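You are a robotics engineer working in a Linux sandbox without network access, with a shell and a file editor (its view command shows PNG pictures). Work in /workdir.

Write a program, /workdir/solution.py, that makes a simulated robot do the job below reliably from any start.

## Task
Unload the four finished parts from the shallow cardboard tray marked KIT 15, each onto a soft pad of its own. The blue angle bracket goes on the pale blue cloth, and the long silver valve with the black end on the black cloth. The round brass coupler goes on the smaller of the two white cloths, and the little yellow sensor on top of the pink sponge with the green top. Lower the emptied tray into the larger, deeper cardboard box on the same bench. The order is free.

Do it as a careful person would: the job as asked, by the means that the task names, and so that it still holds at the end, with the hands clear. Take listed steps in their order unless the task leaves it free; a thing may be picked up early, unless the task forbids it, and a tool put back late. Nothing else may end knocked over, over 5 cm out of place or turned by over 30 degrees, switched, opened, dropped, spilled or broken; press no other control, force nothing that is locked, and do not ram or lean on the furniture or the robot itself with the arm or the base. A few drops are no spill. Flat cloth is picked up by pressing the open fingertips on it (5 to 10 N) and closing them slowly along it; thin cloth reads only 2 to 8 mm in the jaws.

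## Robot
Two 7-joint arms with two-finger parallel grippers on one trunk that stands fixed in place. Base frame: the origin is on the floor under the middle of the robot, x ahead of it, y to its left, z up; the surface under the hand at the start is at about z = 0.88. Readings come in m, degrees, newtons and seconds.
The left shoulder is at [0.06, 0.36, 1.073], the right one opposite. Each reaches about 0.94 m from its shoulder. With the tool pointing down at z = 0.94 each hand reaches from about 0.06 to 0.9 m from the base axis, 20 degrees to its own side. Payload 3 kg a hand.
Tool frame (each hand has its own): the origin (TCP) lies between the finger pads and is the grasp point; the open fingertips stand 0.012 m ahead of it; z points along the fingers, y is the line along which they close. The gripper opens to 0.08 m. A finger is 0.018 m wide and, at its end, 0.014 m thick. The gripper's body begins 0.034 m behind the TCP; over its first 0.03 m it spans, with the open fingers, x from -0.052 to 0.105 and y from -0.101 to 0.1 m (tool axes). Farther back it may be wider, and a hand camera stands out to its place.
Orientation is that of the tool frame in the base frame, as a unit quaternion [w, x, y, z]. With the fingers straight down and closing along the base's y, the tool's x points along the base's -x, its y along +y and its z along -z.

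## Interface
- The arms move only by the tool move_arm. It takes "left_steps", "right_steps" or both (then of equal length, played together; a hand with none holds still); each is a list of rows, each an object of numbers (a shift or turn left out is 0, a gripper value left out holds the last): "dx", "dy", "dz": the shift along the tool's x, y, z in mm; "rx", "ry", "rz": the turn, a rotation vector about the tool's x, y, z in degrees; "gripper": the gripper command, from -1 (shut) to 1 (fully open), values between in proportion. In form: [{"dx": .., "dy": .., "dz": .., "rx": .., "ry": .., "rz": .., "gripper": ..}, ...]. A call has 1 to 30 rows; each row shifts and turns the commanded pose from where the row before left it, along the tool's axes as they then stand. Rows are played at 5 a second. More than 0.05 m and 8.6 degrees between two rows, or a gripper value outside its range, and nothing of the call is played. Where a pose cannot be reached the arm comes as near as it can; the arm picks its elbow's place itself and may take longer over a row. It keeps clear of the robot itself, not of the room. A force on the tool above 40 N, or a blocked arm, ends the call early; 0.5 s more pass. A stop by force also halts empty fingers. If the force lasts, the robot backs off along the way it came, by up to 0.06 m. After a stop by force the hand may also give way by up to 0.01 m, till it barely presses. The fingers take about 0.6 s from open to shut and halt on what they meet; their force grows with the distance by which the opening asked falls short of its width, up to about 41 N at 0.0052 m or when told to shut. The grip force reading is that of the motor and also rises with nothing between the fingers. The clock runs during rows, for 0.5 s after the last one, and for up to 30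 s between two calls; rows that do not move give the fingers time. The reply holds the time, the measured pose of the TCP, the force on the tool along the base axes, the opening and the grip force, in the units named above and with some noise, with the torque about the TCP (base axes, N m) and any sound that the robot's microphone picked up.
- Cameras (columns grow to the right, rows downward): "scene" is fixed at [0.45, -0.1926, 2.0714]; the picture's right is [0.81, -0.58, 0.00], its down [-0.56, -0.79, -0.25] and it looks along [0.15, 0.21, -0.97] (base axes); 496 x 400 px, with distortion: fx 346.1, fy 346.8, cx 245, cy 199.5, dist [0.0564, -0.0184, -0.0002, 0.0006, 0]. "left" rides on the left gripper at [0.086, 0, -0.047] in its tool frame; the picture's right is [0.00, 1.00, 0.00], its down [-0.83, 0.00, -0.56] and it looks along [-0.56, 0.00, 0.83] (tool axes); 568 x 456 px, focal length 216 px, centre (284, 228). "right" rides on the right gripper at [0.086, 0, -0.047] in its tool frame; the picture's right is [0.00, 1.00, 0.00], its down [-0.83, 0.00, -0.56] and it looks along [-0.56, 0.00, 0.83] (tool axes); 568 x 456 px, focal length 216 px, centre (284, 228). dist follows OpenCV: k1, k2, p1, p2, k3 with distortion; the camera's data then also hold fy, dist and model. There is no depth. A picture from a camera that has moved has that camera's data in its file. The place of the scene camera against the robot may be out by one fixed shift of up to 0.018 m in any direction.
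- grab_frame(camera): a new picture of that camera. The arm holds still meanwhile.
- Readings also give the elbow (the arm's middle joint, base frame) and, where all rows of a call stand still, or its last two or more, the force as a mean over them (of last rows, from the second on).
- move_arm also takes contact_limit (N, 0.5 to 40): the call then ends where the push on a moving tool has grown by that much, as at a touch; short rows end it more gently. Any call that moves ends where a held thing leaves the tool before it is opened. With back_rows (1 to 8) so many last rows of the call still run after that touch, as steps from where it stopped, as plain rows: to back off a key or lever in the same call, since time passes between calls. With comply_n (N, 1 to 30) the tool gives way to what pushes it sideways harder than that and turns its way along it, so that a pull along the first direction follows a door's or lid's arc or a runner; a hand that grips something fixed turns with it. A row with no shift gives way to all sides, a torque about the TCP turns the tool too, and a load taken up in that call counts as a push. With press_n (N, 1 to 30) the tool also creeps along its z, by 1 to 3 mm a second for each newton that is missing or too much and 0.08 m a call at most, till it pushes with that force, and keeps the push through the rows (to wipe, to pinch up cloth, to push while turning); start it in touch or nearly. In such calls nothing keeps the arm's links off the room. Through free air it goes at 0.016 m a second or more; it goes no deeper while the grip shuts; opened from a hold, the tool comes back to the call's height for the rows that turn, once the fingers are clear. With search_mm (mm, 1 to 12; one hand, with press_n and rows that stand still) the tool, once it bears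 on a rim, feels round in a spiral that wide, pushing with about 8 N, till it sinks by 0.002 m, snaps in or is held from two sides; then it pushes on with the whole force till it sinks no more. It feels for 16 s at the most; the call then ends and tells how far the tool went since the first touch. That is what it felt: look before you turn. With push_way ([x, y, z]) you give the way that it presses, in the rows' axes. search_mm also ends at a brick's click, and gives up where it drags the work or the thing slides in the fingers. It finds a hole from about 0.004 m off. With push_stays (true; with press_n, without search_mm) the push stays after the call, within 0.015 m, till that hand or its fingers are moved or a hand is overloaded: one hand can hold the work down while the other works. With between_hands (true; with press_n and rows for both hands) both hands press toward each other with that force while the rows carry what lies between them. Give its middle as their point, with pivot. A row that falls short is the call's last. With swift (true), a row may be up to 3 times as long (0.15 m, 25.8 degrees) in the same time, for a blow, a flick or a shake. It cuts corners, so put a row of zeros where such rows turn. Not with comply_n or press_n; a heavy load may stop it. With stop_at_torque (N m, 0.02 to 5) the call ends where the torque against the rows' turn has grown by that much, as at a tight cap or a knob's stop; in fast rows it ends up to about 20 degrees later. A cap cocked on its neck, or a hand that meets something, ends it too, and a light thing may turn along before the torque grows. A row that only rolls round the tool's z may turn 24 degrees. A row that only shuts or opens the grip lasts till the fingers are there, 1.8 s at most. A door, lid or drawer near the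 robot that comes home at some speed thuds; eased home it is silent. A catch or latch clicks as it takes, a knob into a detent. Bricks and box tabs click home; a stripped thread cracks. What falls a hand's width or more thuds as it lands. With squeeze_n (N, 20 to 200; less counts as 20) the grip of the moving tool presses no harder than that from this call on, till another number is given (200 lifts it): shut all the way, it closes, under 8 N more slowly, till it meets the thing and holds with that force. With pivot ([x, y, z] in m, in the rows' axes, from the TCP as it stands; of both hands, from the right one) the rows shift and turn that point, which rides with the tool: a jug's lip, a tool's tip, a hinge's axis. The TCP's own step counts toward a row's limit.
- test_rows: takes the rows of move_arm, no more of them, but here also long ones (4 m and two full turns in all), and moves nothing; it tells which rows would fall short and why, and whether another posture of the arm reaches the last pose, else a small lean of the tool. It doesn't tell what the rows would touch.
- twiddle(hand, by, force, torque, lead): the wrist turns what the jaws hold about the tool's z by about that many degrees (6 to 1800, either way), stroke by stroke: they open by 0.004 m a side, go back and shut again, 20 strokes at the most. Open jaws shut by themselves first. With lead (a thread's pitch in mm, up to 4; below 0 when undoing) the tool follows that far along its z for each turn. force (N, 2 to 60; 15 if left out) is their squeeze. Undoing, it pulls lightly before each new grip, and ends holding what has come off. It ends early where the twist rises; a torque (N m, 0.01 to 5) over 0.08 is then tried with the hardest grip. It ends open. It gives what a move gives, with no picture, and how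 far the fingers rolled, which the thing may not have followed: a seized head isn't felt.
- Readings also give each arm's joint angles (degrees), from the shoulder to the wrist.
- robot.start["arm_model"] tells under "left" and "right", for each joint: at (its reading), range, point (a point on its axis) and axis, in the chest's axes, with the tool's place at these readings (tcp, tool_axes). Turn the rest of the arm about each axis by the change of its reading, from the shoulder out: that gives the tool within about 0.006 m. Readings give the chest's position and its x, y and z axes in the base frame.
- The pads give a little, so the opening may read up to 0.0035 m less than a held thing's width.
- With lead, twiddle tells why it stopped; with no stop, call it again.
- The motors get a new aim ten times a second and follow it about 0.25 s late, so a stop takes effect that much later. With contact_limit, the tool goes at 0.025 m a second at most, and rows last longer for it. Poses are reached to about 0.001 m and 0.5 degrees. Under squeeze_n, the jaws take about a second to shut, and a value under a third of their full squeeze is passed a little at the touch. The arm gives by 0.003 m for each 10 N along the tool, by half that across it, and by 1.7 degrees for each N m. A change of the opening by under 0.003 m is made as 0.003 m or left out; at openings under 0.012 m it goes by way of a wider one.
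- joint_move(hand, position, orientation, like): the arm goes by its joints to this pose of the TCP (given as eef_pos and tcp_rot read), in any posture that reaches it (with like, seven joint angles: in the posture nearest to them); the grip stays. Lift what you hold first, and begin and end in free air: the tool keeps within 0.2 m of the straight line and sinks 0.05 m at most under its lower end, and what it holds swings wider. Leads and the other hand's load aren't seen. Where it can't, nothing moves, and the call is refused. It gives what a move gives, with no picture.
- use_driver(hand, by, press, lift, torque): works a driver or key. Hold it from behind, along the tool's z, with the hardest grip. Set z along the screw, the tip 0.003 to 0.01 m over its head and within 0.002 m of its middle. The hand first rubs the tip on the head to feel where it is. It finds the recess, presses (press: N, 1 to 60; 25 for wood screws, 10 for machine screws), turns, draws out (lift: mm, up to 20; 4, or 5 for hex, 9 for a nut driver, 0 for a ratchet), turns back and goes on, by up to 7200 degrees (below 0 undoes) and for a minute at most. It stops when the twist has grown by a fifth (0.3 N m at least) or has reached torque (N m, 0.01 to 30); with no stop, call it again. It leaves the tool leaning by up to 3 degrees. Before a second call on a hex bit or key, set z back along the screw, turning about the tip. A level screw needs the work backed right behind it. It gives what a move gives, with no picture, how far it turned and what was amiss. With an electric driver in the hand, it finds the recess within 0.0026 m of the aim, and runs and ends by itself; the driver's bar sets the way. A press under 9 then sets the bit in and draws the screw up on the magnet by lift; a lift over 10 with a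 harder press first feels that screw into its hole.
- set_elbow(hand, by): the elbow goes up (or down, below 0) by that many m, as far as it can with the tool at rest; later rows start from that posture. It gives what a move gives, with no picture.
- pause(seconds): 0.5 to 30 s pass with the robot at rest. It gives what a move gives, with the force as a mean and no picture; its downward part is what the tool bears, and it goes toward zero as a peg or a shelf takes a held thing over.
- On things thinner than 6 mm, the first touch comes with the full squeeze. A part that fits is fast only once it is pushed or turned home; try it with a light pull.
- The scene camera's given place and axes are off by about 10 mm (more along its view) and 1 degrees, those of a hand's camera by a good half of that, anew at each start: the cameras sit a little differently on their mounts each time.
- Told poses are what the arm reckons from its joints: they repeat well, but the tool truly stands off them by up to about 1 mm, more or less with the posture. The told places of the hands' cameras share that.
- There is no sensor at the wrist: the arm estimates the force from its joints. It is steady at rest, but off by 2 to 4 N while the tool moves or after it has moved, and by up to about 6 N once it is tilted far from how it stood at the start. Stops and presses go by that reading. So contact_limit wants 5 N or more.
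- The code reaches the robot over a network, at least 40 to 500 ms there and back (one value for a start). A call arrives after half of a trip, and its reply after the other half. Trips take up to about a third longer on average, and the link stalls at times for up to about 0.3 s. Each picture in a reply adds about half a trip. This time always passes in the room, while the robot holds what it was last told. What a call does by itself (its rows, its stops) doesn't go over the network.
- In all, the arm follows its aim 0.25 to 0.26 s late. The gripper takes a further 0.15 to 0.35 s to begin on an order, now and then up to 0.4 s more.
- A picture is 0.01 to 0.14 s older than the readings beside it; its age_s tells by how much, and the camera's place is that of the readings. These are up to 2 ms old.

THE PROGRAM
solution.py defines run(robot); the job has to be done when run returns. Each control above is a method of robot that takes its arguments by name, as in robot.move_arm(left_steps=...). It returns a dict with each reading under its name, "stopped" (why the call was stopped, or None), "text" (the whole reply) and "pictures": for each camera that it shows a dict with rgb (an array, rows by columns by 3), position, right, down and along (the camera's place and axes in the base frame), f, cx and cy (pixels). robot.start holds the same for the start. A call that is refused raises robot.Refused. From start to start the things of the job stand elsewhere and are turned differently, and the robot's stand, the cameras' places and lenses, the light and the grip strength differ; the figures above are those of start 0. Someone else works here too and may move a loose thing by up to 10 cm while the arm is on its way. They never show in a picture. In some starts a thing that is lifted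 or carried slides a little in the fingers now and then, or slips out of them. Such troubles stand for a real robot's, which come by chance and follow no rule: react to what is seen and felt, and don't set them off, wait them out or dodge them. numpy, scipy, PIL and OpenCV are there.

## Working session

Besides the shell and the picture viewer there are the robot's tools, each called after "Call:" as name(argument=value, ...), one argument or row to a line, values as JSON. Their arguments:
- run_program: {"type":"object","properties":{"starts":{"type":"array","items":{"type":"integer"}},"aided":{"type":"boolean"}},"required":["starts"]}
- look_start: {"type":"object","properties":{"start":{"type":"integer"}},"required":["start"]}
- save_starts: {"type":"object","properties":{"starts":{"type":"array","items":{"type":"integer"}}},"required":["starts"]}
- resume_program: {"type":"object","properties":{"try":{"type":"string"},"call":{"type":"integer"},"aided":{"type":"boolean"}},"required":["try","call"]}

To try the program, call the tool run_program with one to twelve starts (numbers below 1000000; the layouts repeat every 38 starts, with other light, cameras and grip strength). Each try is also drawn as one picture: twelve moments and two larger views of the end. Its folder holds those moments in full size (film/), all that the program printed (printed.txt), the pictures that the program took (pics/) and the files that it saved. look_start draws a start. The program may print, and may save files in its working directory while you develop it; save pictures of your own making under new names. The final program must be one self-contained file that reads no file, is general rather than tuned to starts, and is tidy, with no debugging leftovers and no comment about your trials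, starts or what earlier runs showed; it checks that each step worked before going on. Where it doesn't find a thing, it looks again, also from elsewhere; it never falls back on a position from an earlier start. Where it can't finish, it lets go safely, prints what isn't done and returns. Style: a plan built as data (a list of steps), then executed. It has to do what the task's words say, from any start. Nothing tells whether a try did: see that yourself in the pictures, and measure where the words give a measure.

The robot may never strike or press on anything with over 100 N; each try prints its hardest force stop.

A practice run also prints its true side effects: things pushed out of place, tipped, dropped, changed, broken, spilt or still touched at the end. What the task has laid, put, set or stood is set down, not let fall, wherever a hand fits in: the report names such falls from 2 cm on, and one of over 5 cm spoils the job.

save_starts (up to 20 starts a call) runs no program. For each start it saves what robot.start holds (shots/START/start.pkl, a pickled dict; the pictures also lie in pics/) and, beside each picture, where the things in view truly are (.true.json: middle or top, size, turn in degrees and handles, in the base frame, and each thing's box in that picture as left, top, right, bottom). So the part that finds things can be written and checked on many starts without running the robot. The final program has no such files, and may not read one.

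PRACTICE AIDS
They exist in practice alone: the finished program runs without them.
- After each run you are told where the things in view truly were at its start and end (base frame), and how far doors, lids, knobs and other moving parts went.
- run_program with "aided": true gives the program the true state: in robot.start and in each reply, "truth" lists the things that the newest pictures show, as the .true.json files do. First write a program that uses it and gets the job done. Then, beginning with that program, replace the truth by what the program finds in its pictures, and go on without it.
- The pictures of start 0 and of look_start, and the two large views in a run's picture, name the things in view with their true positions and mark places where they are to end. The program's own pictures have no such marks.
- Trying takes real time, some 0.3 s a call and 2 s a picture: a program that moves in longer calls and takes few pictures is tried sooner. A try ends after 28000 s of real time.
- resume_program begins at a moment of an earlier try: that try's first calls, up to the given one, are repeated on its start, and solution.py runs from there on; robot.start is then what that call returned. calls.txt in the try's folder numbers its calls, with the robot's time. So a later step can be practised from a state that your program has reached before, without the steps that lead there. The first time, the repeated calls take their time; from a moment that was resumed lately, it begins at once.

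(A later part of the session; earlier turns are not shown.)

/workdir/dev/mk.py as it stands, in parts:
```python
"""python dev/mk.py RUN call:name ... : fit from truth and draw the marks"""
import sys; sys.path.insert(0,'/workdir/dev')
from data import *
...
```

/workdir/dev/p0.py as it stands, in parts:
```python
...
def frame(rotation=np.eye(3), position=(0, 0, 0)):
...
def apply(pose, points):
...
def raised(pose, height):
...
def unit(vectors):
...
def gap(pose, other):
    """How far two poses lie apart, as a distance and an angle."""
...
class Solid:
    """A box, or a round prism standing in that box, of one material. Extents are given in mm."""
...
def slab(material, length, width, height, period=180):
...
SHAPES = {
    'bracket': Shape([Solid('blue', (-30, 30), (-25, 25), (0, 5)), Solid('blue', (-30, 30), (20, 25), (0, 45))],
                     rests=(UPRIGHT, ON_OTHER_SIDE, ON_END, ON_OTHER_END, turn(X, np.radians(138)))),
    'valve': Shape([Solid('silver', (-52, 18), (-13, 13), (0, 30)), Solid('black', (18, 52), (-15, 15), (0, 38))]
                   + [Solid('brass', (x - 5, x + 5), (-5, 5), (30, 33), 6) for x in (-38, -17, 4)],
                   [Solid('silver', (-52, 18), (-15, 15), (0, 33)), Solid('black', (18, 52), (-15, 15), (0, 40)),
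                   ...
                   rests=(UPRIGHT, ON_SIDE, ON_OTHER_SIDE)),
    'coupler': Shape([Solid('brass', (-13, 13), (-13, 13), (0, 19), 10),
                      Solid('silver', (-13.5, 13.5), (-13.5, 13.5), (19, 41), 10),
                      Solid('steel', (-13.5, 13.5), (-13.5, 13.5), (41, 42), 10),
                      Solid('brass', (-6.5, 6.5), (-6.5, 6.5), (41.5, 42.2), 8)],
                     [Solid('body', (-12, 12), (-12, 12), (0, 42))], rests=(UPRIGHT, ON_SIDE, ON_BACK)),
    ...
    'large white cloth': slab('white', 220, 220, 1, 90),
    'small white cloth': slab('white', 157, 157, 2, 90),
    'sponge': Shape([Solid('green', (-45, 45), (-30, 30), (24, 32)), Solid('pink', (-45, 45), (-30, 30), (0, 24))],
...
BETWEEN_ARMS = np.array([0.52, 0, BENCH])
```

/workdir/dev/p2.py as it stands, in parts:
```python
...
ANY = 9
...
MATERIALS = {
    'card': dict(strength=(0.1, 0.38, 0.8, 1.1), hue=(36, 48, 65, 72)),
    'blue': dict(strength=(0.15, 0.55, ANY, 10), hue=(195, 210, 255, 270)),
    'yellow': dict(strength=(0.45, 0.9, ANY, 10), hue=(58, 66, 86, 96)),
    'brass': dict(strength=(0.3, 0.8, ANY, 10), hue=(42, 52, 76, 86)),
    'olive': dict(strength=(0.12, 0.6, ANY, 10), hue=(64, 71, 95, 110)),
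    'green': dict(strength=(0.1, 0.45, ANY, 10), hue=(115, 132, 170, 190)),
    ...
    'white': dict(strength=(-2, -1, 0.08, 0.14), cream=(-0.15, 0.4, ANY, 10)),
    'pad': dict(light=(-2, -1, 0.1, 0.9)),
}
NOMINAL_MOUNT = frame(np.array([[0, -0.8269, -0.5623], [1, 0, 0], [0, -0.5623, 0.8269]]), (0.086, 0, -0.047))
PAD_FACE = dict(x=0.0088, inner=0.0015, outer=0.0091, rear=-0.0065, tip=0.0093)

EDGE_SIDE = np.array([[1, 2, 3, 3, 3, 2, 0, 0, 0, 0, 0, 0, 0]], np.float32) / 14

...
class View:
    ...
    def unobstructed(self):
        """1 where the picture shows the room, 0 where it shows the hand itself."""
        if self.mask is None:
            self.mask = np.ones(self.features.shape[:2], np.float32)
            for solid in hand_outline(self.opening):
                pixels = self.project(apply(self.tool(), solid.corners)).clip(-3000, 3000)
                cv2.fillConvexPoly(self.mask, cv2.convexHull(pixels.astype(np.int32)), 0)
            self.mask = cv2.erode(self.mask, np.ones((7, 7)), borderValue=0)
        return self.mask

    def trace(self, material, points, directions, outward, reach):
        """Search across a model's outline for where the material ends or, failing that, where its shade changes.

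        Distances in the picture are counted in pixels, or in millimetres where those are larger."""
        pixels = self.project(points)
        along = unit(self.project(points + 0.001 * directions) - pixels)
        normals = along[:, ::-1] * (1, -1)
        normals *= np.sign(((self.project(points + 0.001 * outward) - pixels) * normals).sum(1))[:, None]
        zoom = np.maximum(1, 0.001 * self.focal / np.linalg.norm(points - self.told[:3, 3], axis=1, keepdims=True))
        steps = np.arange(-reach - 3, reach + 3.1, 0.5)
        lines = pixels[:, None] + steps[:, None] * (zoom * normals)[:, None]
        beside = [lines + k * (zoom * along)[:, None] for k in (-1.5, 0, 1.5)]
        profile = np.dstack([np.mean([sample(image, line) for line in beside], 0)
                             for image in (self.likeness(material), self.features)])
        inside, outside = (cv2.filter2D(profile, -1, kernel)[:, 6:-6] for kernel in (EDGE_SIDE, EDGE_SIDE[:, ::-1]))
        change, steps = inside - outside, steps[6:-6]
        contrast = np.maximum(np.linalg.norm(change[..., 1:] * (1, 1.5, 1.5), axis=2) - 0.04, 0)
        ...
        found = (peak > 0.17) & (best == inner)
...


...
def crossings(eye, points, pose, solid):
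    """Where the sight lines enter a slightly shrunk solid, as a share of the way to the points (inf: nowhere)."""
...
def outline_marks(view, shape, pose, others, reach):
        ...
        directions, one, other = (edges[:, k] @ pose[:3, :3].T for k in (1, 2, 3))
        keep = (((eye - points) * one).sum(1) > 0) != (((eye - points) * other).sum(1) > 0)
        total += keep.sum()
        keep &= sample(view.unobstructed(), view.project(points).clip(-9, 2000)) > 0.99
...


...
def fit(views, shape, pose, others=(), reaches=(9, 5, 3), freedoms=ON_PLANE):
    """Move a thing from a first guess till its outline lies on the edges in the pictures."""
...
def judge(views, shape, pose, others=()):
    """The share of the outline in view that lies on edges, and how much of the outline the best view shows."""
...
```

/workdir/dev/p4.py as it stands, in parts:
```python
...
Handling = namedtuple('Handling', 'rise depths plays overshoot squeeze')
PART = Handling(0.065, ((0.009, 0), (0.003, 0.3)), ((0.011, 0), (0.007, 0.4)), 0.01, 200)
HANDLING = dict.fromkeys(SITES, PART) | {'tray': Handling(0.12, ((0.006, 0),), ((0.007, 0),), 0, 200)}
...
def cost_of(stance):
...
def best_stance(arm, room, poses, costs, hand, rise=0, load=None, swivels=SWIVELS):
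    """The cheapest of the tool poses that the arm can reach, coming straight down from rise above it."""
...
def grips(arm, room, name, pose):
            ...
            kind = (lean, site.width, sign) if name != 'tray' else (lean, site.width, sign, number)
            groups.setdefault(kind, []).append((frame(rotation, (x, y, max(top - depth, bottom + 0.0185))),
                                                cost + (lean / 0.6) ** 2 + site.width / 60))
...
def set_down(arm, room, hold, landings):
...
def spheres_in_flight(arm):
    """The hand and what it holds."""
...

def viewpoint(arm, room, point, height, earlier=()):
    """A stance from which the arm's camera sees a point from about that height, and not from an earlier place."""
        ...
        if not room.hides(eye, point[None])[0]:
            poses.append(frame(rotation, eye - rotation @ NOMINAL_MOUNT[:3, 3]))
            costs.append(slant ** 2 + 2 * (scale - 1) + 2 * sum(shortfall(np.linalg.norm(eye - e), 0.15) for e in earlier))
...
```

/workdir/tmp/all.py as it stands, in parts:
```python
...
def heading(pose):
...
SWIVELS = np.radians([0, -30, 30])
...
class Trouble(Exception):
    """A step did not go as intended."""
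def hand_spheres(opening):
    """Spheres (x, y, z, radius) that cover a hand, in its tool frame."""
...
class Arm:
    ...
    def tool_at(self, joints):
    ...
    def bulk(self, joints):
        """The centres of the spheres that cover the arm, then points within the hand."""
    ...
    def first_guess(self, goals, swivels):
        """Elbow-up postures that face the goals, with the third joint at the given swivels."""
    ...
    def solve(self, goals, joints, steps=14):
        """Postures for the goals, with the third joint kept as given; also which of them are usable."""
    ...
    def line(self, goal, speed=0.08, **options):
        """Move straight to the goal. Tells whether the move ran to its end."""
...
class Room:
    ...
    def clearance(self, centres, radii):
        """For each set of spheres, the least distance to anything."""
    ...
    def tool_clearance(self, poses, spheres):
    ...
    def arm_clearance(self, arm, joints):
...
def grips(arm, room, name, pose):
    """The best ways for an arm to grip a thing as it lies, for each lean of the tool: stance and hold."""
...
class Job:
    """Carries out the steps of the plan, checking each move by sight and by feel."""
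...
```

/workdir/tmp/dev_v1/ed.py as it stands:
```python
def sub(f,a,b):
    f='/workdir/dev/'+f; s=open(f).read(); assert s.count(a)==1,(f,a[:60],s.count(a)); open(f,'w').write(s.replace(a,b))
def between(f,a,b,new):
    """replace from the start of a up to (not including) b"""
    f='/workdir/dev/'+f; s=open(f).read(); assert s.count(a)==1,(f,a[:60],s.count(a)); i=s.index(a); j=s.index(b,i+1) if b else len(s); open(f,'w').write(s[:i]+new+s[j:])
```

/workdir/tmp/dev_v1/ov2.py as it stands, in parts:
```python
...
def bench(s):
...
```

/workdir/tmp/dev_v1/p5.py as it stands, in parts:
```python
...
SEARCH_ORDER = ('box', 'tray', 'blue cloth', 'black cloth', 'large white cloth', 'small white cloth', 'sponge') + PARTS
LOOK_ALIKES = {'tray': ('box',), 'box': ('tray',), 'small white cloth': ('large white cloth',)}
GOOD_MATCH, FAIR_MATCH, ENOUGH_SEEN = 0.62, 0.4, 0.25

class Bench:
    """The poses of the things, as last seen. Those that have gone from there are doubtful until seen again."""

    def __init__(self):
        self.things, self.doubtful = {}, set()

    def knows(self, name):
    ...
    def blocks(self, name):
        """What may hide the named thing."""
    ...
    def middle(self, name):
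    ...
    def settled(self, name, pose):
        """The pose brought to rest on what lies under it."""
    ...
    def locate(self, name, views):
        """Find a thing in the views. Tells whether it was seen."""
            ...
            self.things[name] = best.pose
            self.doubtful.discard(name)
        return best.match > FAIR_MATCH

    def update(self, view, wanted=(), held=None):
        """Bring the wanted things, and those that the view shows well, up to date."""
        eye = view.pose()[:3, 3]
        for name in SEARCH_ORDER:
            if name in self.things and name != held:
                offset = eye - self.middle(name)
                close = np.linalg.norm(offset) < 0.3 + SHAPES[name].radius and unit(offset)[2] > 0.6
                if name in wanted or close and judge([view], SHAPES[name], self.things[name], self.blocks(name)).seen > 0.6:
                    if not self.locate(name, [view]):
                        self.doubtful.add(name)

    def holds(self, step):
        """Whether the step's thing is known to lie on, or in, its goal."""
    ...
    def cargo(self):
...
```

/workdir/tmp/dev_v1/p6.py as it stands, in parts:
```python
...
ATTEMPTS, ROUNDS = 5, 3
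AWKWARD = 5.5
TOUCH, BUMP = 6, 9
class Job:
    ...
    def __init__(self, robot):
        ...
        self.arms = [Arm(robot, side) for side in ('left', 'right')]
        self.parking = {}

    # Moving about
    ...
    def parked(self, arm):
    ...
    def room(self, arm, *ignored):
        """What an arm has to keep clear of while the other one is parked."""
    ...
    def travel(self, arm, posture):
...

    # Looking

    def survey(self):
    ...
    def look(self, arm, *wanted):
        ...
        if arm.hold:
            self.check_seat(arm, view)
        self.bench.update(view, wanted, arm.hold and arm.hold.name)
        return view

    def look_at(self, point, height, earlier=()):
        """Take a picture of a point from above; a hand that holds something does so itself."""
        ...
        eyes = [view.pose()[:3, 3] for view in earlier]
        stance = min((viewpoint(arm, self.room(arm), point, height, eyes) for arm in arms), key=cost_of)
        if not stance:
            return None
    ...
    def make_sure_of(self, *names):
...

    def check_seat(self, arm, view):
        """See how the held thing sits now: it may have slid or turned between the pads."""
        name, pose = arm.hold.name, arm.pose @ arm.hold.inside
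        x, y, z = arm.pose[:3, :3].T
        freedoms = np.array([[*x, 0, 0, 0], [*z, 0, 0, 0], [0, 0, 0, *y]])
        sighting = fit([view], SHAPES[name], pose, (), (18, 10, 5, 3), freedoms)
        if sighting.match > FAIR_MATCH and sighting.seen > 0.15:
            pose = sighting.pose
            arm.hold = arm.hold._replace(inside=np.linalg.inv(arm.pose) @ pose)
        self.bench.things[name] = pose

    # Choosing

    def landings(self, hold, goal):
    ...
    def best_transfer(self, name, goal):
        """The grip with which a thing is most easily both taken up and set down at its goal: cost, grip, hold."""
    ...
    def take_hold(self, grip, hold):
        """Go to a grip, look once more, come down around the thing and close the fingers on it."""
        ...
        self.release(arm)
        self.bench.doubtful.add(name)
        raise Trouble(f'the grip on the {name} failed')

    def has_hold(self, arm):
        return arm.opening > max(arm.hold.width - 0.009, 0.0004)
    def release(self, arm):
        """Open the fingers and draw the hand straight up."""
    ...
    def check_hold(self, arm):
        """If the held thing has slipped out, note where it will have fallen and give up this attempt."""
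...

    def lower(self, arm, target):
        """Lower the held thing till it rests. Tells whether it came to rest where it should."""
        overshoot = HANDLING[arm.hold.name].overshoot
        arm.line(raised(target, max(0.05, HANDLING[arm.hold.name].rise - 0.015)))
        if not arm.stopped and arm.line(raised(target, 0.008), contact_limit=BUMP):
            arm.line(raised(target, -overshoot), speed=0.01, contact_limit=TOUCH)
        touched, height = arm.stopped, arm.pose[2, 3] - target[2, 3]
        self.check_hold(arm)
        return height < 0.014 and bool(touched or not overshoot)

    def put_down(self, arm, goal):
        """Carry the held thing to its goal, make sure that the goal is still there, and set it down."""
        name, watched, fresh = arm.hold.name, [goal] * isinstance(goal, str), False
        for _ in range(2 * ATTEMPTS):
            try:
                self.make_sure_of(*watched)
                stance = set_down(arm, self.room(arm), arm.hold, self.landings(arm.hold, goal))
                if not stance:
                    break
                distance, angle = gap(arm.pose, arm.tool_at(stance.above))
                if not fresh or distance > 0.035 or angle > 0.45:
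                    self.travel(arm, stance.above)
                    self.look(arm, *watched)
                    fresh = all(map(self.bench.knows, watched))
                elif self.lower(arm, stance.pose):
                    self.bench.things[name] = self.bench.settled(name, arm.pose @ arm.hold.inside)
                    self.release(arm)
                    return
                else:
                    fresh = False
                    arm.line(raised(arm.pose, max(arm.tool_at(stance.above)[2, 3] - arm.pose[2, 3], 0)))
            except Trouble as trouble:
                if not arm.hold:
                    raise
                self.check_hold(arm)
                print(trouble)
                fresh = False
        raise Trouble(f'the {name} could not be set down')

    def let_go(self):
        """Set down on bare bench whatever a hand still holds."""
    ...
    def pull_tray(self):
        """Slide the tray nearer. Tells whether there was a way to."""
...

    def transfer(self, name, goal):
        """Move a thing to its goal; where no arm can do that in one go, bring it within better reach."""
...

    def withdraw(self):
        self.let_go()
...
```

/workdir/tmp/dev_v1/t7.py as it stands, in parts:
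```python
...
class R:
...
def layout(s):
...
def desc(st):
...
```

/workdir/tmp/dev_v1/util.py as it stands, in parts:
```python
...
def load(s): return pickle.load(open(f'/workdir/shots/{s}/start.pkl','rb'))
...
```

View /workdir/tmp/a.png

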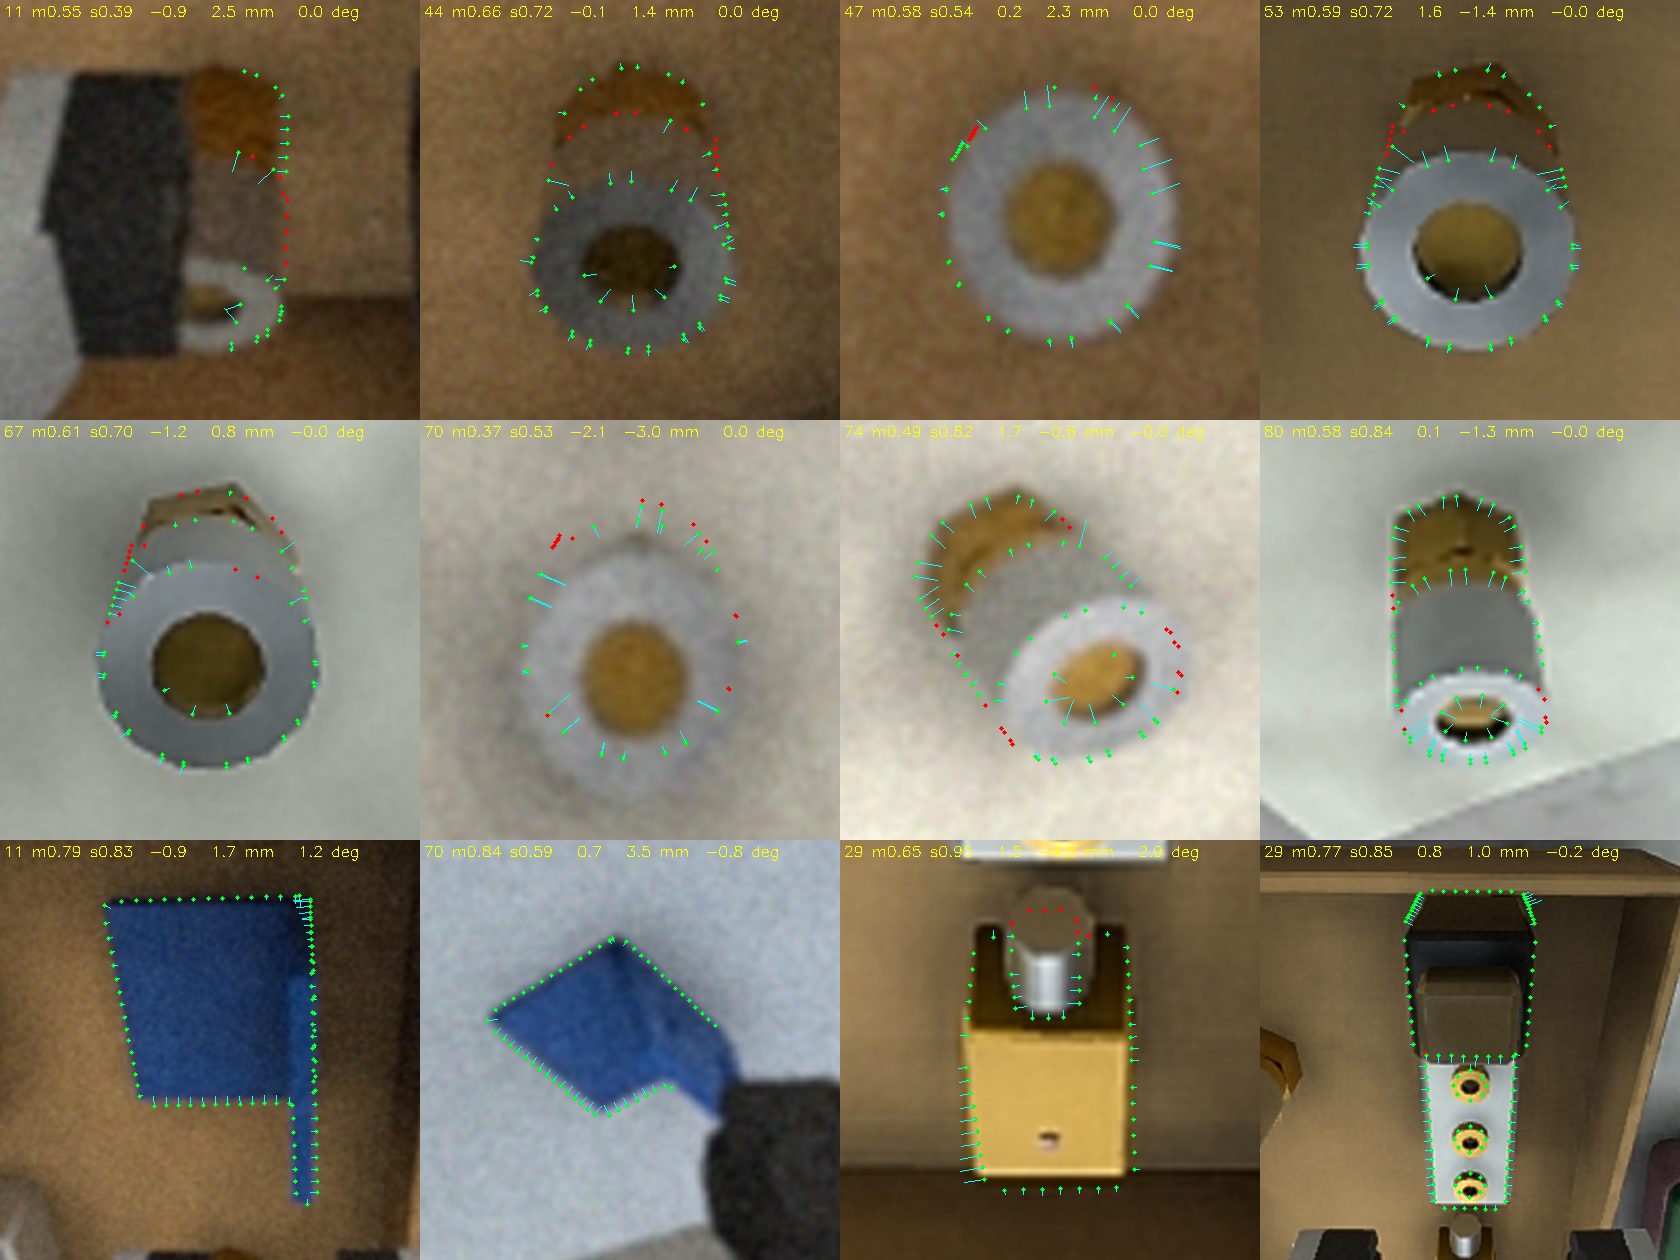

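```bash
cd /workdir; python - <<'E'
import sys; sys.path.insert(0,'/workdir/dev')
from ed import *
sub('p0.py',"Solid('steel', (-13.5, 13.5), (-13.5, 13.5), (41, 42), 10)","Solid('steel', (-14, 14), (-14, 14), (41, 42), 10)")
sub('p0.py',"Solid('brass', (-6.5, 6.5), (-6.5, 6.5), (41.5, 42.2), 8)","Solid('bore', (-7, 7), (-7, 7), (41.7, 42), 18)")
sub('p0.py',"Solid('brass', (-13, 13), (-13, 13), (0, 19), 10)","Solid('brass', (-12.5, 12.5), (-12.5, 12.5), (0, 19), 10)")
sub('p2.py',"""    'olive': dict(""","""    'bore': dict(strength=(0.15, 0.6, ANY, 10), hue=(42, 52, 80, 95)),
    'olive': dict(""")
sub('p2.py',"""        keep = (((eye - points) * one).sum(1) > 0) != (((eye - points) * other).sum(1) > 0)
""","""        facing, sight = (((eye - points) * one).sum(1) > 0) != (((eye - points) * other).sum(1) > 0), unit(eye - points)
        keep = facing & (np.abs((sight * directions).sum(1)) < 0.9)
""")
E
OMP_NUM_THREADS=1 python dev/t8.py 007_start0 | sed 's/np.float64//g'; OMP_NUM_THREADS=1 python dev/mk.py 007_start0 11:cou 44:cou 47:cou 53:cou 67:cou 70:cou 74:cou 80:cou 198:box 200:box 70:small 40:val
```

```text
box                n  22 match min 0.36 p10 0.36 med 0.82 | err med 2.2 p90 2.8 max 3.4  worst [('007_0', 198, (0.36)), ('007_0', 218, (0.36)), ('007_0', 234, (0.36))] [('007_0', 206, 3), ('007_0', 218, 3)]
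black cloth        n   7 match min 0.80 p10 0.83 med 0.88 | err med 0.9 p90 2.3 max 2.6  worst [('007_0', 47, (0.8)), ('007_0', 239, (0.84)), ('007_0', 2, (0.88))] [('007_0', 47, 3), ('007_0', 241, 2)]
large white cloth  n   4 match min 0.91 p10 0.91 med 0.92 | err med 1.1 p90 1.3 max 1.3  worst [('007_0', 5, (0.91)), ('007_0', 0, (0.91)), ('007_0', 2, (0.93))] [('007_0', 2, 1), ('007_0', 0, 1)]
tray               n  17 match min 0.79 p10 0.80 med 0.86 | err med 0.9 p90 2.1 max 2.3  worst [('007_0', 47, (0.79)), ('007_0', 141, (0.79)), ('007_0', 179, (0.8))] [('007_0', 141, 2), ('007_0', 179, 2)]
blue cloth         n  14 match min 0.81 p10 0.86 med 0.90 | err med 0.6 p90 1.4 max 1.9  worst [('007_0', 241, (0.81)), ('007_0', 237, (0.85)), ('007_0', 0, (0.88))] [('007_0', 237, 2), ('007_0', 47, 1)]
small white cloth  n  12 match min 0.52 p10 0.54 med 0.66 | err med 1.0 p90 2.8 max 3.7  worst [('007_0', 70, (0.52)), ('007_0', 74, (0.54)), ('007_0', 67, (0.55))] [('007_0', 84, 4), ('007_0', 0, 3)]
bracket            n  10 match min 0.72 p10 0.80 med 0.88 | err med 2.3 p90 3.6 max 3.7  worst [('007_0', 6, (0.72)), ('007_0', 11, (0.81)), ('007_0', 70, (0.84))] [('007_0', 6, 4), ('007_0', 70, 4)]
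coupler            n  13 match min 0.56 p10 0.60 med 0.64 | err med 1.6 p90 3.4 max 3.8  worst [('007_0', 80, (0.56)), ('007_0', 70, (0.59)), ('007_0', 11, (0.6))] [('007_0', 84, 4), ('007_0', 11, 4)]
sensor             n  11 match min 0.58 p10 0.61 med 0.78 | err med 1.1 p90 3.3 max 5.1  worst [('007_0', 188, (0.58)), ('007_0', 192, (0.61)), ('007_0', 29, (0.64))] [('007_0', 29, 5), ('007_0', 53, 3)]
valve              n   5 match min 0.66 p10 0.68 med 0.71 | err med 1.7 p90 2.1 max 2.4  worst [('007_0', 241, (0.66)), ('007_0', 47, (0.7)), ('007_0', 239, (0.71))] [('007_0', 47, 2), ('007_0', 241, 2)]
sponge             n  12 match min 0.77 p10 0.85 med 0.87 | err med 0.9 p90 2.6 max 3.0  worst [('007_0', 188, (0.77)), ('007_0', 101, (0.84)), ('007_0', 50, (0.85))] [('007_0', 50, 3), ('007_0', 192, 3)]
```

View /workdir/tmp/a.png

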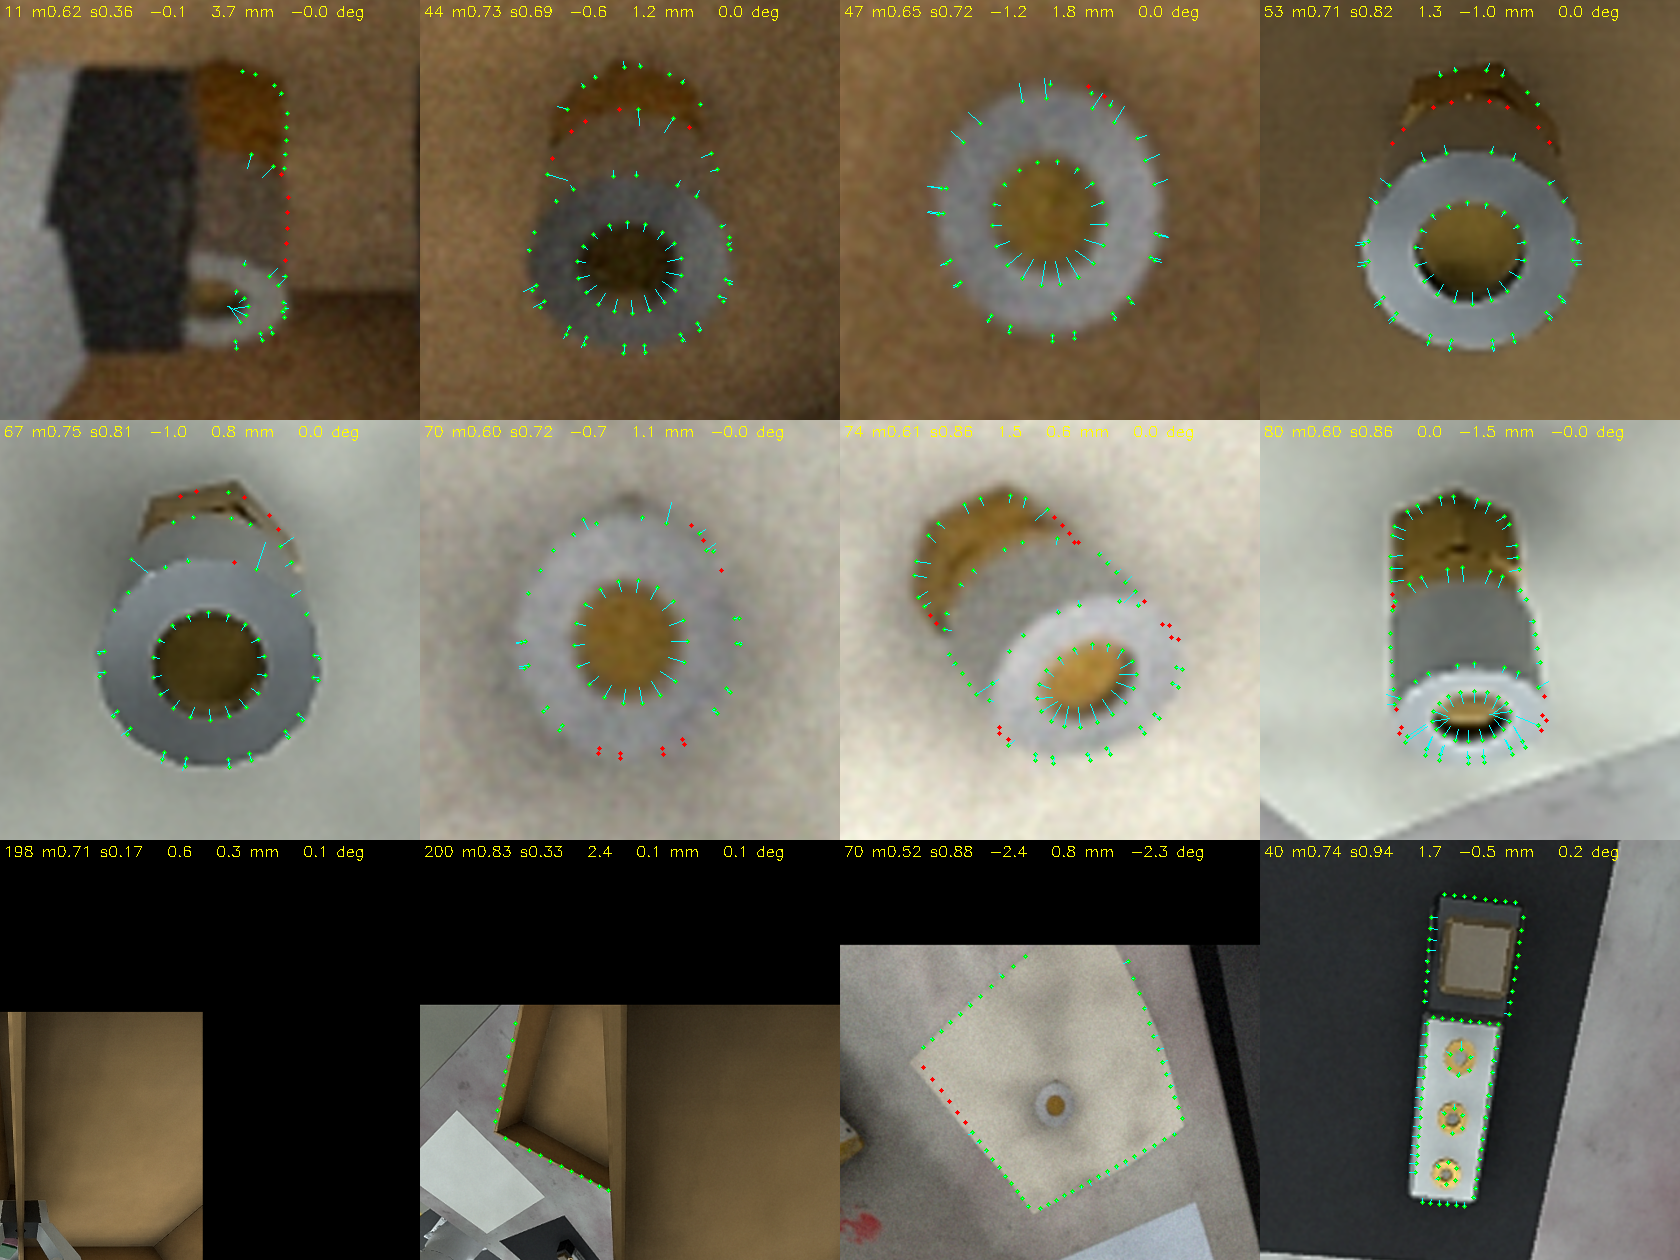

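```bash
cd /workdir; python - <<'E'
import sys; sys.path.insert(0,'/workdir/dev')
from ed import *
sub('p0.py',"Solid('bore', (-7, 7), (-7, 7), (41.7, 42), 18)","Solid('bore', (-6.5, 6.5), (-6.5, 6.5), (41.7, 42), 18)")
sub('p0.py',"slab('white', 157, 157, 2, 90)","slab('rag', 157, 157, 2, 90)")
sub('p2.py',"""    'pad': dict(light=(-2, -1, 0.1, 0.9)),
}
""","""    'pad': dict(light=(-2, -1, 0.1, 0.9)),
}
MATERIALS['rag'] = MATERIALS['white']
# How closely an outline can be told, in metres; a rag is only roughly square.
GRAIN = dict.fromkeys(MATERIALS, 0.001) | {'rag': 0.0025}
""")
sub('p2.py',"""Distances in the picture are counted in pixels, or in millimetres where those are larger.""","""Distances in the picture are counted in pixels, or in the material's grain where that is larger.""")
sub('p2.py',"""        zoom = np.maximum(1, 0.001 * self.focal / np.linalg.norm(points - self.told[:3, 3], axis=1, keepdims=True))
""","""        distances = np.linalg.norm(points - self.told[:3, 3], axis=1, keepdims=True)
        zoom = np.maximum(1, GRAIN[material] * self.focal / distances)
""")
sub('p2.py',"""    def trace(self""",'''    def blank_out(self, shape, pose):
        """Count a thing that the hand holds as part of the hand."""
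        camera, (height, width) = self.pose(), self.unobstructed().shape
        columns, rows = np.meshgrid(np.arange(1.5, width, 4), np.arange(1.5, height, 4))
        rays = np.c_[(np.c_[columns.ravel(), rows.ravel()] - self.centre) / self.focal, np.ones(rows.size)]
        free = np.min([crossings(camera[:3, 3], apply(camera, rays), pose, block) for block in shape.blocks], 0) > 1
        self.mask *= cv2.resize(cv2.erode(np.float32(free).reshape(rows.shape), np.ones((5, 5))), (width, height))

    def trace(self''')
sub('p2.py',"1 where the picture shows the room, 0 where it shows the hand itself.","1 where the picture shows the room, 0 where it shows the hand.")
sub('p4.py',"PART = Handling(0.065, ((0.009, 0), (0.003, 0.3)), ((0.011, 0), (0.007, 0.4)), 0.01, 200)","PART = Handling(0.06, ((0.018, 0), (0.011, 0.3), (0.004, 0.9)), ((0.011, 0), (0.007, 0.4)), 0.012, 200)")
sub('p4.py',"bottom + 0.0185","bottom + 0.018")
sub('p4.py','''def viewpoint(arm''','''def overhang(arm):
    """How far a wide load sticks out to one side of the hand, as a shift in the tool frame. It hides that side."""
    aside = apply(arm.hold.inside, SHAPES[arm.hold.name].middle[None])[0, 1] if arm.hold else 0
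    return aside * Y * (abs(aside) > 0.05)


def lookout(arm, room, stance):
    """The posture, near the start of the way down to a stance, from which the camera sees past the load."""
    start, aside = arm.tool_at(stance.above), overhang(arm)
    if not aside.any():
        return stance.above
    shifts = np.array([share * start[:3, :3] @ aside + up * Z for share, up in product((1, 0.5, 0), (0.06, 0.12))])
    found = best_stance(arm, room, frame(position=shifts) @ start, np.arange(len(shifts), dtype=float),
                        spheres_in_flight(arm) + (0, 0, 0, 0.015))
    return (found or stance).above


def viewpoint(arm''')
sub('p4.py',"poses.append(frame(rotation, eye - rotation @ NOMINAL_MOUNT[:3, 3]))","poses.append(frame(rotation, eye + rotation @ (overhang(arm) - NOMINAL_MOUNT[:3, 3])))")

between('p5.py',"    def update(self","    def holds(self",'''    def update(self, view, wanted=(), held=None):
        """Bring up to date the things that the view shows well, and the wanted ones if it shows them at all."""
        eye = view.pose()[:3, 3]
        for name in SEARCH_ORDER:
            if name in self.things and name != held:
                offset = eye - self.middle(name)
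                if name in wanted or np.linalg.norm(offset) < 0.3 + SHAPES[name].radius and unit(offset)[2] > 0.6:
                    seen = judge([view], SHAPES[name], self.things[name], self.blocks(name)).seen
                    if seen > (ENOUGH_SEEN + 0.05 if name in wanted else 0.6) and not self.locate(name, [view]):
                        self.doubtful.add(name)

''')
sub('p5.py',"GOOD_MATCH, FAIR_MATCH, ENOUGH_SEEN = 0.62, 0.4, 0.25","GOOD_MATCH, FAIR_MATCH, ENOUGH_SEEN = 0.62, 0.42, 0.2")
sub('p5.py',"""        self.things, self.doubtful = {}, set()
""","""        self.things, self.doubtful, self.fresh = {}, set(), set()
""")
sub('p5.py','''"""The poses of the things, as last seen. Those that have gone from there are doubtful until seen again."""''','''"""The poses of the things, as last seen.

    A thing that has gone from there is doubtful until it is seen again, and fresh from then till the next move."""''')
sub('p5.py',"""            self.doubtful.discard(name)
""","""            self.doubtful.discard(name)
            self.fresh.add(name)
""")

sub('p6.py',"        self.parking = {}\n","        self.parking, self.fallen = {}, set()\n")
sub('p6.py',"""            self.check_seat(arm, view)
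""","""            self.check_seat(arm, view)
            view.blank_out(SHAPES[arm.hold.name], self.bench.things[arm.hold.name])
""")
sub('p6.py',"""        stance = min((viewpoint(arm, self.room(arm), point, height, eyes) for arm in arms), key=cost_of)
""","""        stance = min((viewpoint(arm, self.room(arm), point, height, eyes) for arm in arms), key=self.effort)
""")
sub('p6.py',"""    # Looking
""",'''    def effort(self, stance):
        """The cost of a stance, with that of first parking the other arm."""
        other = stance and self.other(stance.arm)
        return cost_of(stance) + 0.5 * bool(other and np.abs(other.joints - self.parked(other)).max() > 0.1)

    # Looking
''')
between('p6.py',"    def check_seat","    # Choosing",'''    def check_seat(self, arm, view):
        """See how the held thing sits now: it may have slid down or turned between the pads."""
        shape, pose, closing = SHAPES[arm.hold.name], arm.pose @ arm.hold.inside, arm.pose[:3, 1]
        slid = fit([view], shape, pose, (), (12, 8, 5, 3), np.array([[*Z, 0, 0, 0], [0, 0, 0, *closing]]))
        if slid.match > max(judge([view], shape, pose).match + 0.2, FAIR_MATCH):
            pose = slid.pose
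            arm.hold = arm.hold._replace(inside=np.linalg.inv(arm.pose) @ pose)
        self.bench.things[arm.hold.name] = pose

''')
sub('p6.py',"""            self.bench.doubtful.add(name)
            self.release(arm)
""","""            self.bench.doubtful.add(name)
            self.fallen.add(name)
            self.release(arm)
""")
between('p6.py',"    def lower(self","    def let_go",'''    def lower(self, arm, target):
        """Lower the held thing till it rests. Tells whether it came to rest where it should."""
        handling = HANDLING[arm.hold.name]
        arm.line(raised(target, handling.rise - 0.012))
        if not arm.stopped and arm.line(raised(target, 0.014), contact_limit=BUMP):
            for _ in range(2):
                arm.line(raised(target, -handling.overshoot), speed=0.012, contact_limit=TOUCH)
                if arm.pose[2, 3] < target[2, 3] + 0.005 or not self.has_hold(arm):
                    break
        touched, height = arm.stopped, arm.pose[2, 3] - target[2, 3]
        self.check_hold(arm)
        return height < 0.014 and bool(touched or not handling.overshoot)

    def try_landing(self, arm, goal):
        """Carry the held thing to its goal, see that the goal is still there, and lower it. Tells whether it rests."""
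        name, watched = arm.hold.name, [goal] * isinstance(goal, str)
        self.make_sure_of(*watched)
        hold, before = arm.hold, dict(self.bench.things)
        stance = set_down(arm, self.room(arm), hold, self.landings(hold, goal))
        if not stance:
            raise Trouble(f'the {name} cannot be set down as it is held')
        self.travel(arm, lookout(arm, self.room(arm), stance))
        self.look(arm, *watched)
        if arm.hold is not hold or not all(map(self.bench.knows, watched)):
            return False
        target = stance.pose
        for other in watched:
            target = self.bench.things[other] @ np.linalg.inv(before[other]) @ target
        if gap(target, stance.pose)[0] > 0.008 or gap(target, stance.pose)[1] > 0.1:
            return False
        self.travel(arm, stance.above)
        if self.lower(arm, target):
            return True
        arm.line(raised(arm.pose, max(arm.tool_at(stance.above)[2, 3] - arm.pose[2, 3], 0)))
        self.bench.doubtful.update(watched)
        return False

    def put_down(self, arm, goal):
        name = arm.hold.name
        for _ in range(ATTEMPTS):
            try:
                if self.try_landing(arm, goal):
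                    self.bench.things[name] = self.bench.settled(name, arm.pose @ arm.hold.inside)
                    self.fallen.discard(name)
                    self.release(arm)
                    return
            except Trouble:
                if arm.hold:
                    self.check_hold(arm)
                raise
        raise Trouble(f'the {name} could not be set down')

''')
between('p6.py',"    def transfer(self","    def withdraw",'''    def move(self, grip, hold, goal):
        arm = self.take_hold(grip, hold)
        self.bench.fresh.clear()
        arm.line(raised(arm.pose, HANDLING[hold.name].rise))
        self.check_hold(arm)
        self.put_down(arm, goal)
        self.look(arm, hold.name)

    def transfer(self, name, goal):
        """Move a thing to its goal; where no arm can do that well in one go, bring it within better reach."""
        cost, grip, hold = self.best_transfer(name, goal)
        if cost > AWKWARD and name in ('tray', *self.bench.cargo()) and self.pull_tray():
            return
        if not grip:
            goal = (self.bench.middle(name) + self.bench.middle(goal)) * (0.15, 0, 0) + 0.7 * BETWEEN_ARMS
            cost, grip, hold = self.best_transfer(name, goal)
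        if not grip:
            self.bench.doubtful.add(name)
            raise Trouble(f'the {name} cannot be gripped as it lies')
        self.move(grip, hold, goal)

    def carry_out(self, step):
        """Do a step, unless it is done. A thing that fell onto its goal is taken up and set down properly."""
        for attempt in range(ATTEMPTS + 1):
            try:
                self.let_go()
                self.make_sure_of(step.thing, step.goal)
                done = self.bench.holds(step) and (step.thing not in self.fallen or attempt > 2)
                if done or attempt == ATTEMPTS or step.thing == 'tray' and self.bench.cargo():
                    return
                self.transfer(*step)
            except Trouble as trouble:
                print(trouble)

    def inspect(self, step):
        """Look at a finished step once more from above, unless it has been seen since the last move."""
        if self.bench.holds(step) and not self.bench.fresh.issuperset(step):
            view = self.look_at(self.bench.middle(step.goal) + 0.04 * Z, 0.13 + SHAPES[step.goal].radius * 0.8)
            if view:
                self.bench.update(view, step)

''')
E
cat > tmp/x.py <<'E'
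import sys; sys.path.insert(0,'/workdir/dev')
from t7 import *
for s in range(28):
    T=layout(s); m=np.linalg.inv(T['mixer']); print(s,'back' if T['mixer'][1,3]>0 else 'front','sponge',T['sponge'][:2,3],'tray',T['tray'][:2,3],'box',T['box'][:2,3],'| mixer frame',(m@T['sponge'])[:2,3],(m@T['tray'])[:2,3],(m@T['box'])[:2,3])
E
python tmp/x.py
```

```text
0 front sponge [ 0.854 -0.009] tray [0.7   0.022] box [0.769 0.451] | mixer frame [0.214 0.491] [0.06  0.522] [0.129 0.951]
1 back sponge [0.544 0.39 ] tray [0.528 0.15 ] box [ 0.498 -0.143] | mixer frame [0.116 0.21 ] [0.132 0.45 ] [0.162 0.743]
2 front sponge [ 0.9   -0.253] tray [ 0.75  -0.058] box [0.805 0.343] | mixer frame [0.21  0.297] [0.06  0.492] [0.115 0.893]
3 back sponge [0.311 0.671] tray [0.5   0.207] box [ 0.429 -0.246] | mixer frame [0.249 0.029] [0.06  0.493] [0.131 0.946]
4 front sponge [ 0.819 -0.278] tray [ 0.642 -0.15 ] box [0.732 0.322] | mixer frame [0.179 0.322] [0.002 0.45 ] [0.092 0.922]
5 front sponge [ 0.825 -0.322] tray [0.75  0.064] box [0.795 0.394] | mixer frame [0.135 0.228] [0.06  0.614] [0.105 0.944]
6 front sponge [ 0.873 -0.429] tray [ 0.75  -0.079] box [0.808 0.399] | mixer frame [0.183 0.221] [0.06  0.571] [0.118 1.049]
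7 back sponge [0.339 0.242] tray [0.55  0.113] box [ 0.529 -0.174] | mixer frame [0.271 0.358] [0.06  0.487] [0.081 0.774]
8 back sponge [0.402 0.491] tray [0.55  0.094] box [ 0.518 -0.215] | mixer frame [0.208 0.159] [0.06  0.556] [0.092 0.865]
9 front sponge [ 0.7  -0.31] tray [0.7   0.056] box [0.797 0.38 ] | mixer frame [0.06 0.19] [0.06  0.556] [0.157 0.88 ]
10 front sponge [ 0.899 -0.26 ] tray [ 0.771 -0.05 ] box [0.704 0.415] | mixer frame [0.259 0.24 ] [0.131 0.45 ] [0.064 0.915]
11 front sponge [ 0.857 -0.187] tray [0.8  0.03] box [0.795 0.395] | mixer frame [0.117 0.413] [0.06 0.63] [0.055 0.995]
12 back sponge [0.41  0.377] tray [0.6  0.04] box [ 0.482 -0.367] | mixer frame [0.25  0.273] [0.06 0.61] [0.178 1.017]
13 back sponge [0.591 0.317] tray [0.55  0.039] box [ 0.481 -0.274] | mixer frame [0.019 0.283] [0.06  0.561] [0.129 0.874]
14 back sponge [0.441 0.506] tray [0.545 0.15 ] box [ 0.571 -0.222] | mixer frame [0.219 0.094] [0.115 0.45 ] [0.089 0.822]
15 front sponge [ 0.81  -0.289] tray [ 0.75  -0.041] box [0.792 0.296] | mixer frame [0.12  0.261] [0.06  0.509] [0.102 0.846]
16 back sponge [0.347 0.197] tray [ 0.55  -0.004] box [ 0.511 -0.343] | mixer frame [0.263 0.403] [0.06  0.604] [0.099 0.943]
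17 back sponge [0.295 0.203] tray [0.5   0.002] box [ 0.523 -0.395] | mixer frame [0.265 0.397] [0.06  0.598] [0.037 0.995]
18 back sponge [0.386 0.563] tray [0.514 0.15 ] box [ 0.555 -0.206] | mixer frame [0.274 0.037] [0.146 0.45 ] [0.105 0.806]
19 back sponge [0.419 0.485] tray [0.556 0.2  ] box [ 0.586 -0.224] | mixer frame [0.241 0.165] [0.104 0.45 ] [0.074 0.874]
20 back sponge [0.287 0.205] tray [0.5   0.057] box [ 0.46  -0.367] | mixer frame [0.273 0.395] [0.06  0.543] [0.1   0.967]
21 back sponge [0.445 0.268] tray [0.641 0.15 ] box [ 0.531 -0.191] | mixer frame [0.215 0.332] [0.019 0.45 ] [0.129 0.791]
22 front sponge [ 0.805 -0.341] tray [ 0.862 -0.1  ] box [0.806 0.319] | mixer frame [0.115 0.209] [0.172 0.45 ] [0.116 0.869]
23 back sponge [0.695 0.339] tray [0.6   0.047] box [ 0.547 -0.288] | mixer frame [-0.035  0.311] [0.06  0.603] [0.113 0.938]
24 back sponge [0.521 0.342] tray [0.51 0.15] box [ 0.599 -0.256] | mixer frame [0.139 0.258] [0.15 0.45] [0.061 0.856]
25 back sponge [0.336 0.57 ] tray [0.446 0.15 ] box [ 0.453 -0.226] | mixer frame [0.224 0.03 ] [0.114 0.45 ] [0.107 0.826]
26 back sponge [0.714 0.419] tray [0.6   0.162] box [ 0.537 -0.174] | mixer frame [-0.054  0.231] [0.06  0.488] [0.123 0.824]
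27 back sponge [0.346 0.486] tray [0.5   0.072] box [ 0.421 -0.379] | mixer frame [0.214 0.114] [0.06  0.528] [0.139 0.979]
```

```bash
cd /workdir; cat > tmp/x.py <<'E'
import sys; sys.path.insert(0,'/workdir/dev')
from t7 import *
s=27
r=R(); r.start=U.load(s); job=Job(r); T=job.bench.things=layout(s)
for n in ('bracket','valve','coupler'): T.pop(n)
arm=job.arms[0]; room=job.room(arm,'sensor')
print(np.degrees(heading(T['sponge'])))
for g,h in grips(arm,job.room(arm),'sensor',T['sensor'])[:3]:
    print(desc(g))
    P,C=job.landings(h,'sponge'); P=np.array(P)@np.linalg.inv(h.inside); C=np.array(C); P=P[C<0.9]
    for sw in SWIVELS:
        q,ok=arm.solve(P,arm.first_guess(P,np.full(len(P),sw)))
        ac=room.arm_clearance(arm,q); tc=room.tool_clearance(P,hand_spheres(h.opening))
        for k in np.argsort(-np.minimum(ac,tc))[:3]: print('  ',ok[k],np.degrees(q[k]).round(),'%.3f %.3f'%(ac[k],tc[k]), room.clearance(arm.bulk(q[k])[:len(arm.radii),None],arm.radii[:,None]).argmin())
E
python tmp/x.py
```

```text
167.6805547433634
l c1.8 lean  0 yaw -90 q3=  0
   False [-24. -29.   0. 171.  -0.  38.  -6.] 0.032 0.006 15
   False [-24. -29.   0. 171.  -0.  38. -21.] 0.032 0.006 15
   False [-24. -29.   0. 171.  -0.  38. -37.] 0.032 0.006 15
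   False [  0. -32. -30. 170. -24.  41.  11.] 0.032 0.006 17
   False [ -0. -32. -30. 170. -24.  41.  -5.] 0.032 0.006 15
   False [ -0. -32. -30. 170. -24.  41. -20.] 0.032 0.006 15
   False [-48. -32.  30. 170.  24.  41. -23.] 0.032 0.006 15
   False [-48. -32.  30. 170.  24.  41. -38.] 0.032 0.006 15
   False [-49. -32.  30. 170.  24.  41. -53.] 0.032 0.006 15
l c1.9 lean 10 yaw -90 q3=  0
   True [-23. -23.   0. 164.  -1.  49.  -5.] -0.002 0.005 17
   True [-22. -24.   0. 165.  -8.  47. -29.] -0.003 0.003 17
   True [-23. -24.   0. 165.  -5.  48. -17.] -0.004 0.005 17
   True [  4. -26. -30. 164. -18.  51.   8.] -0.002 0.005 17
   True [  5. -27. -30. 165. -24.  51. -16.] -0.003 0.003 17
   True [  4. -27. -30. 164. -21.  51.  -4.] -0.004 0.005 17
   True [-50. -26.  30. 164.  15.  50. -17.] -0.002 0.005 17
   True [-49. -27.  30. 165.  10.  48. -42.] -0.003 0.003 17
   True [-49. -27.  30. 165.  13.  49. -30.] -0.004 0.005 17
l c2.0 lean 10 yaw -90 q3=  0
   False [-27. -30.   0. 173.  17.  35. -83.] 0.047 0.004 15
   False [-26. -31.   0. 175.  15.  32. -66.] 0.051 -0.007 15
   False [-24. -34.   0. 178.   2.  26.  -8.] 0.052 -0.010 15
   False [ -5. -33. -30. 173. -11.  34. -64.] 0.046 0.004 15
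   False [ -5. -35. -30. 175. -15.  32. -46.] 0.051 -0.007 15
   False [ -5. -36. -30. 177. -32.  30.  13.] 0.052 -0.010 15
   False [-52. -33.  30. 171.  40.  41. -99.] 0.047 0.004 15
   False [-50. -34.  30. 173.  41.  39. -84.] 0.051 -0.007 15
   False [-44. -36.  30. 176.  35.  31. -30.] 0.052 -0.010 15
```

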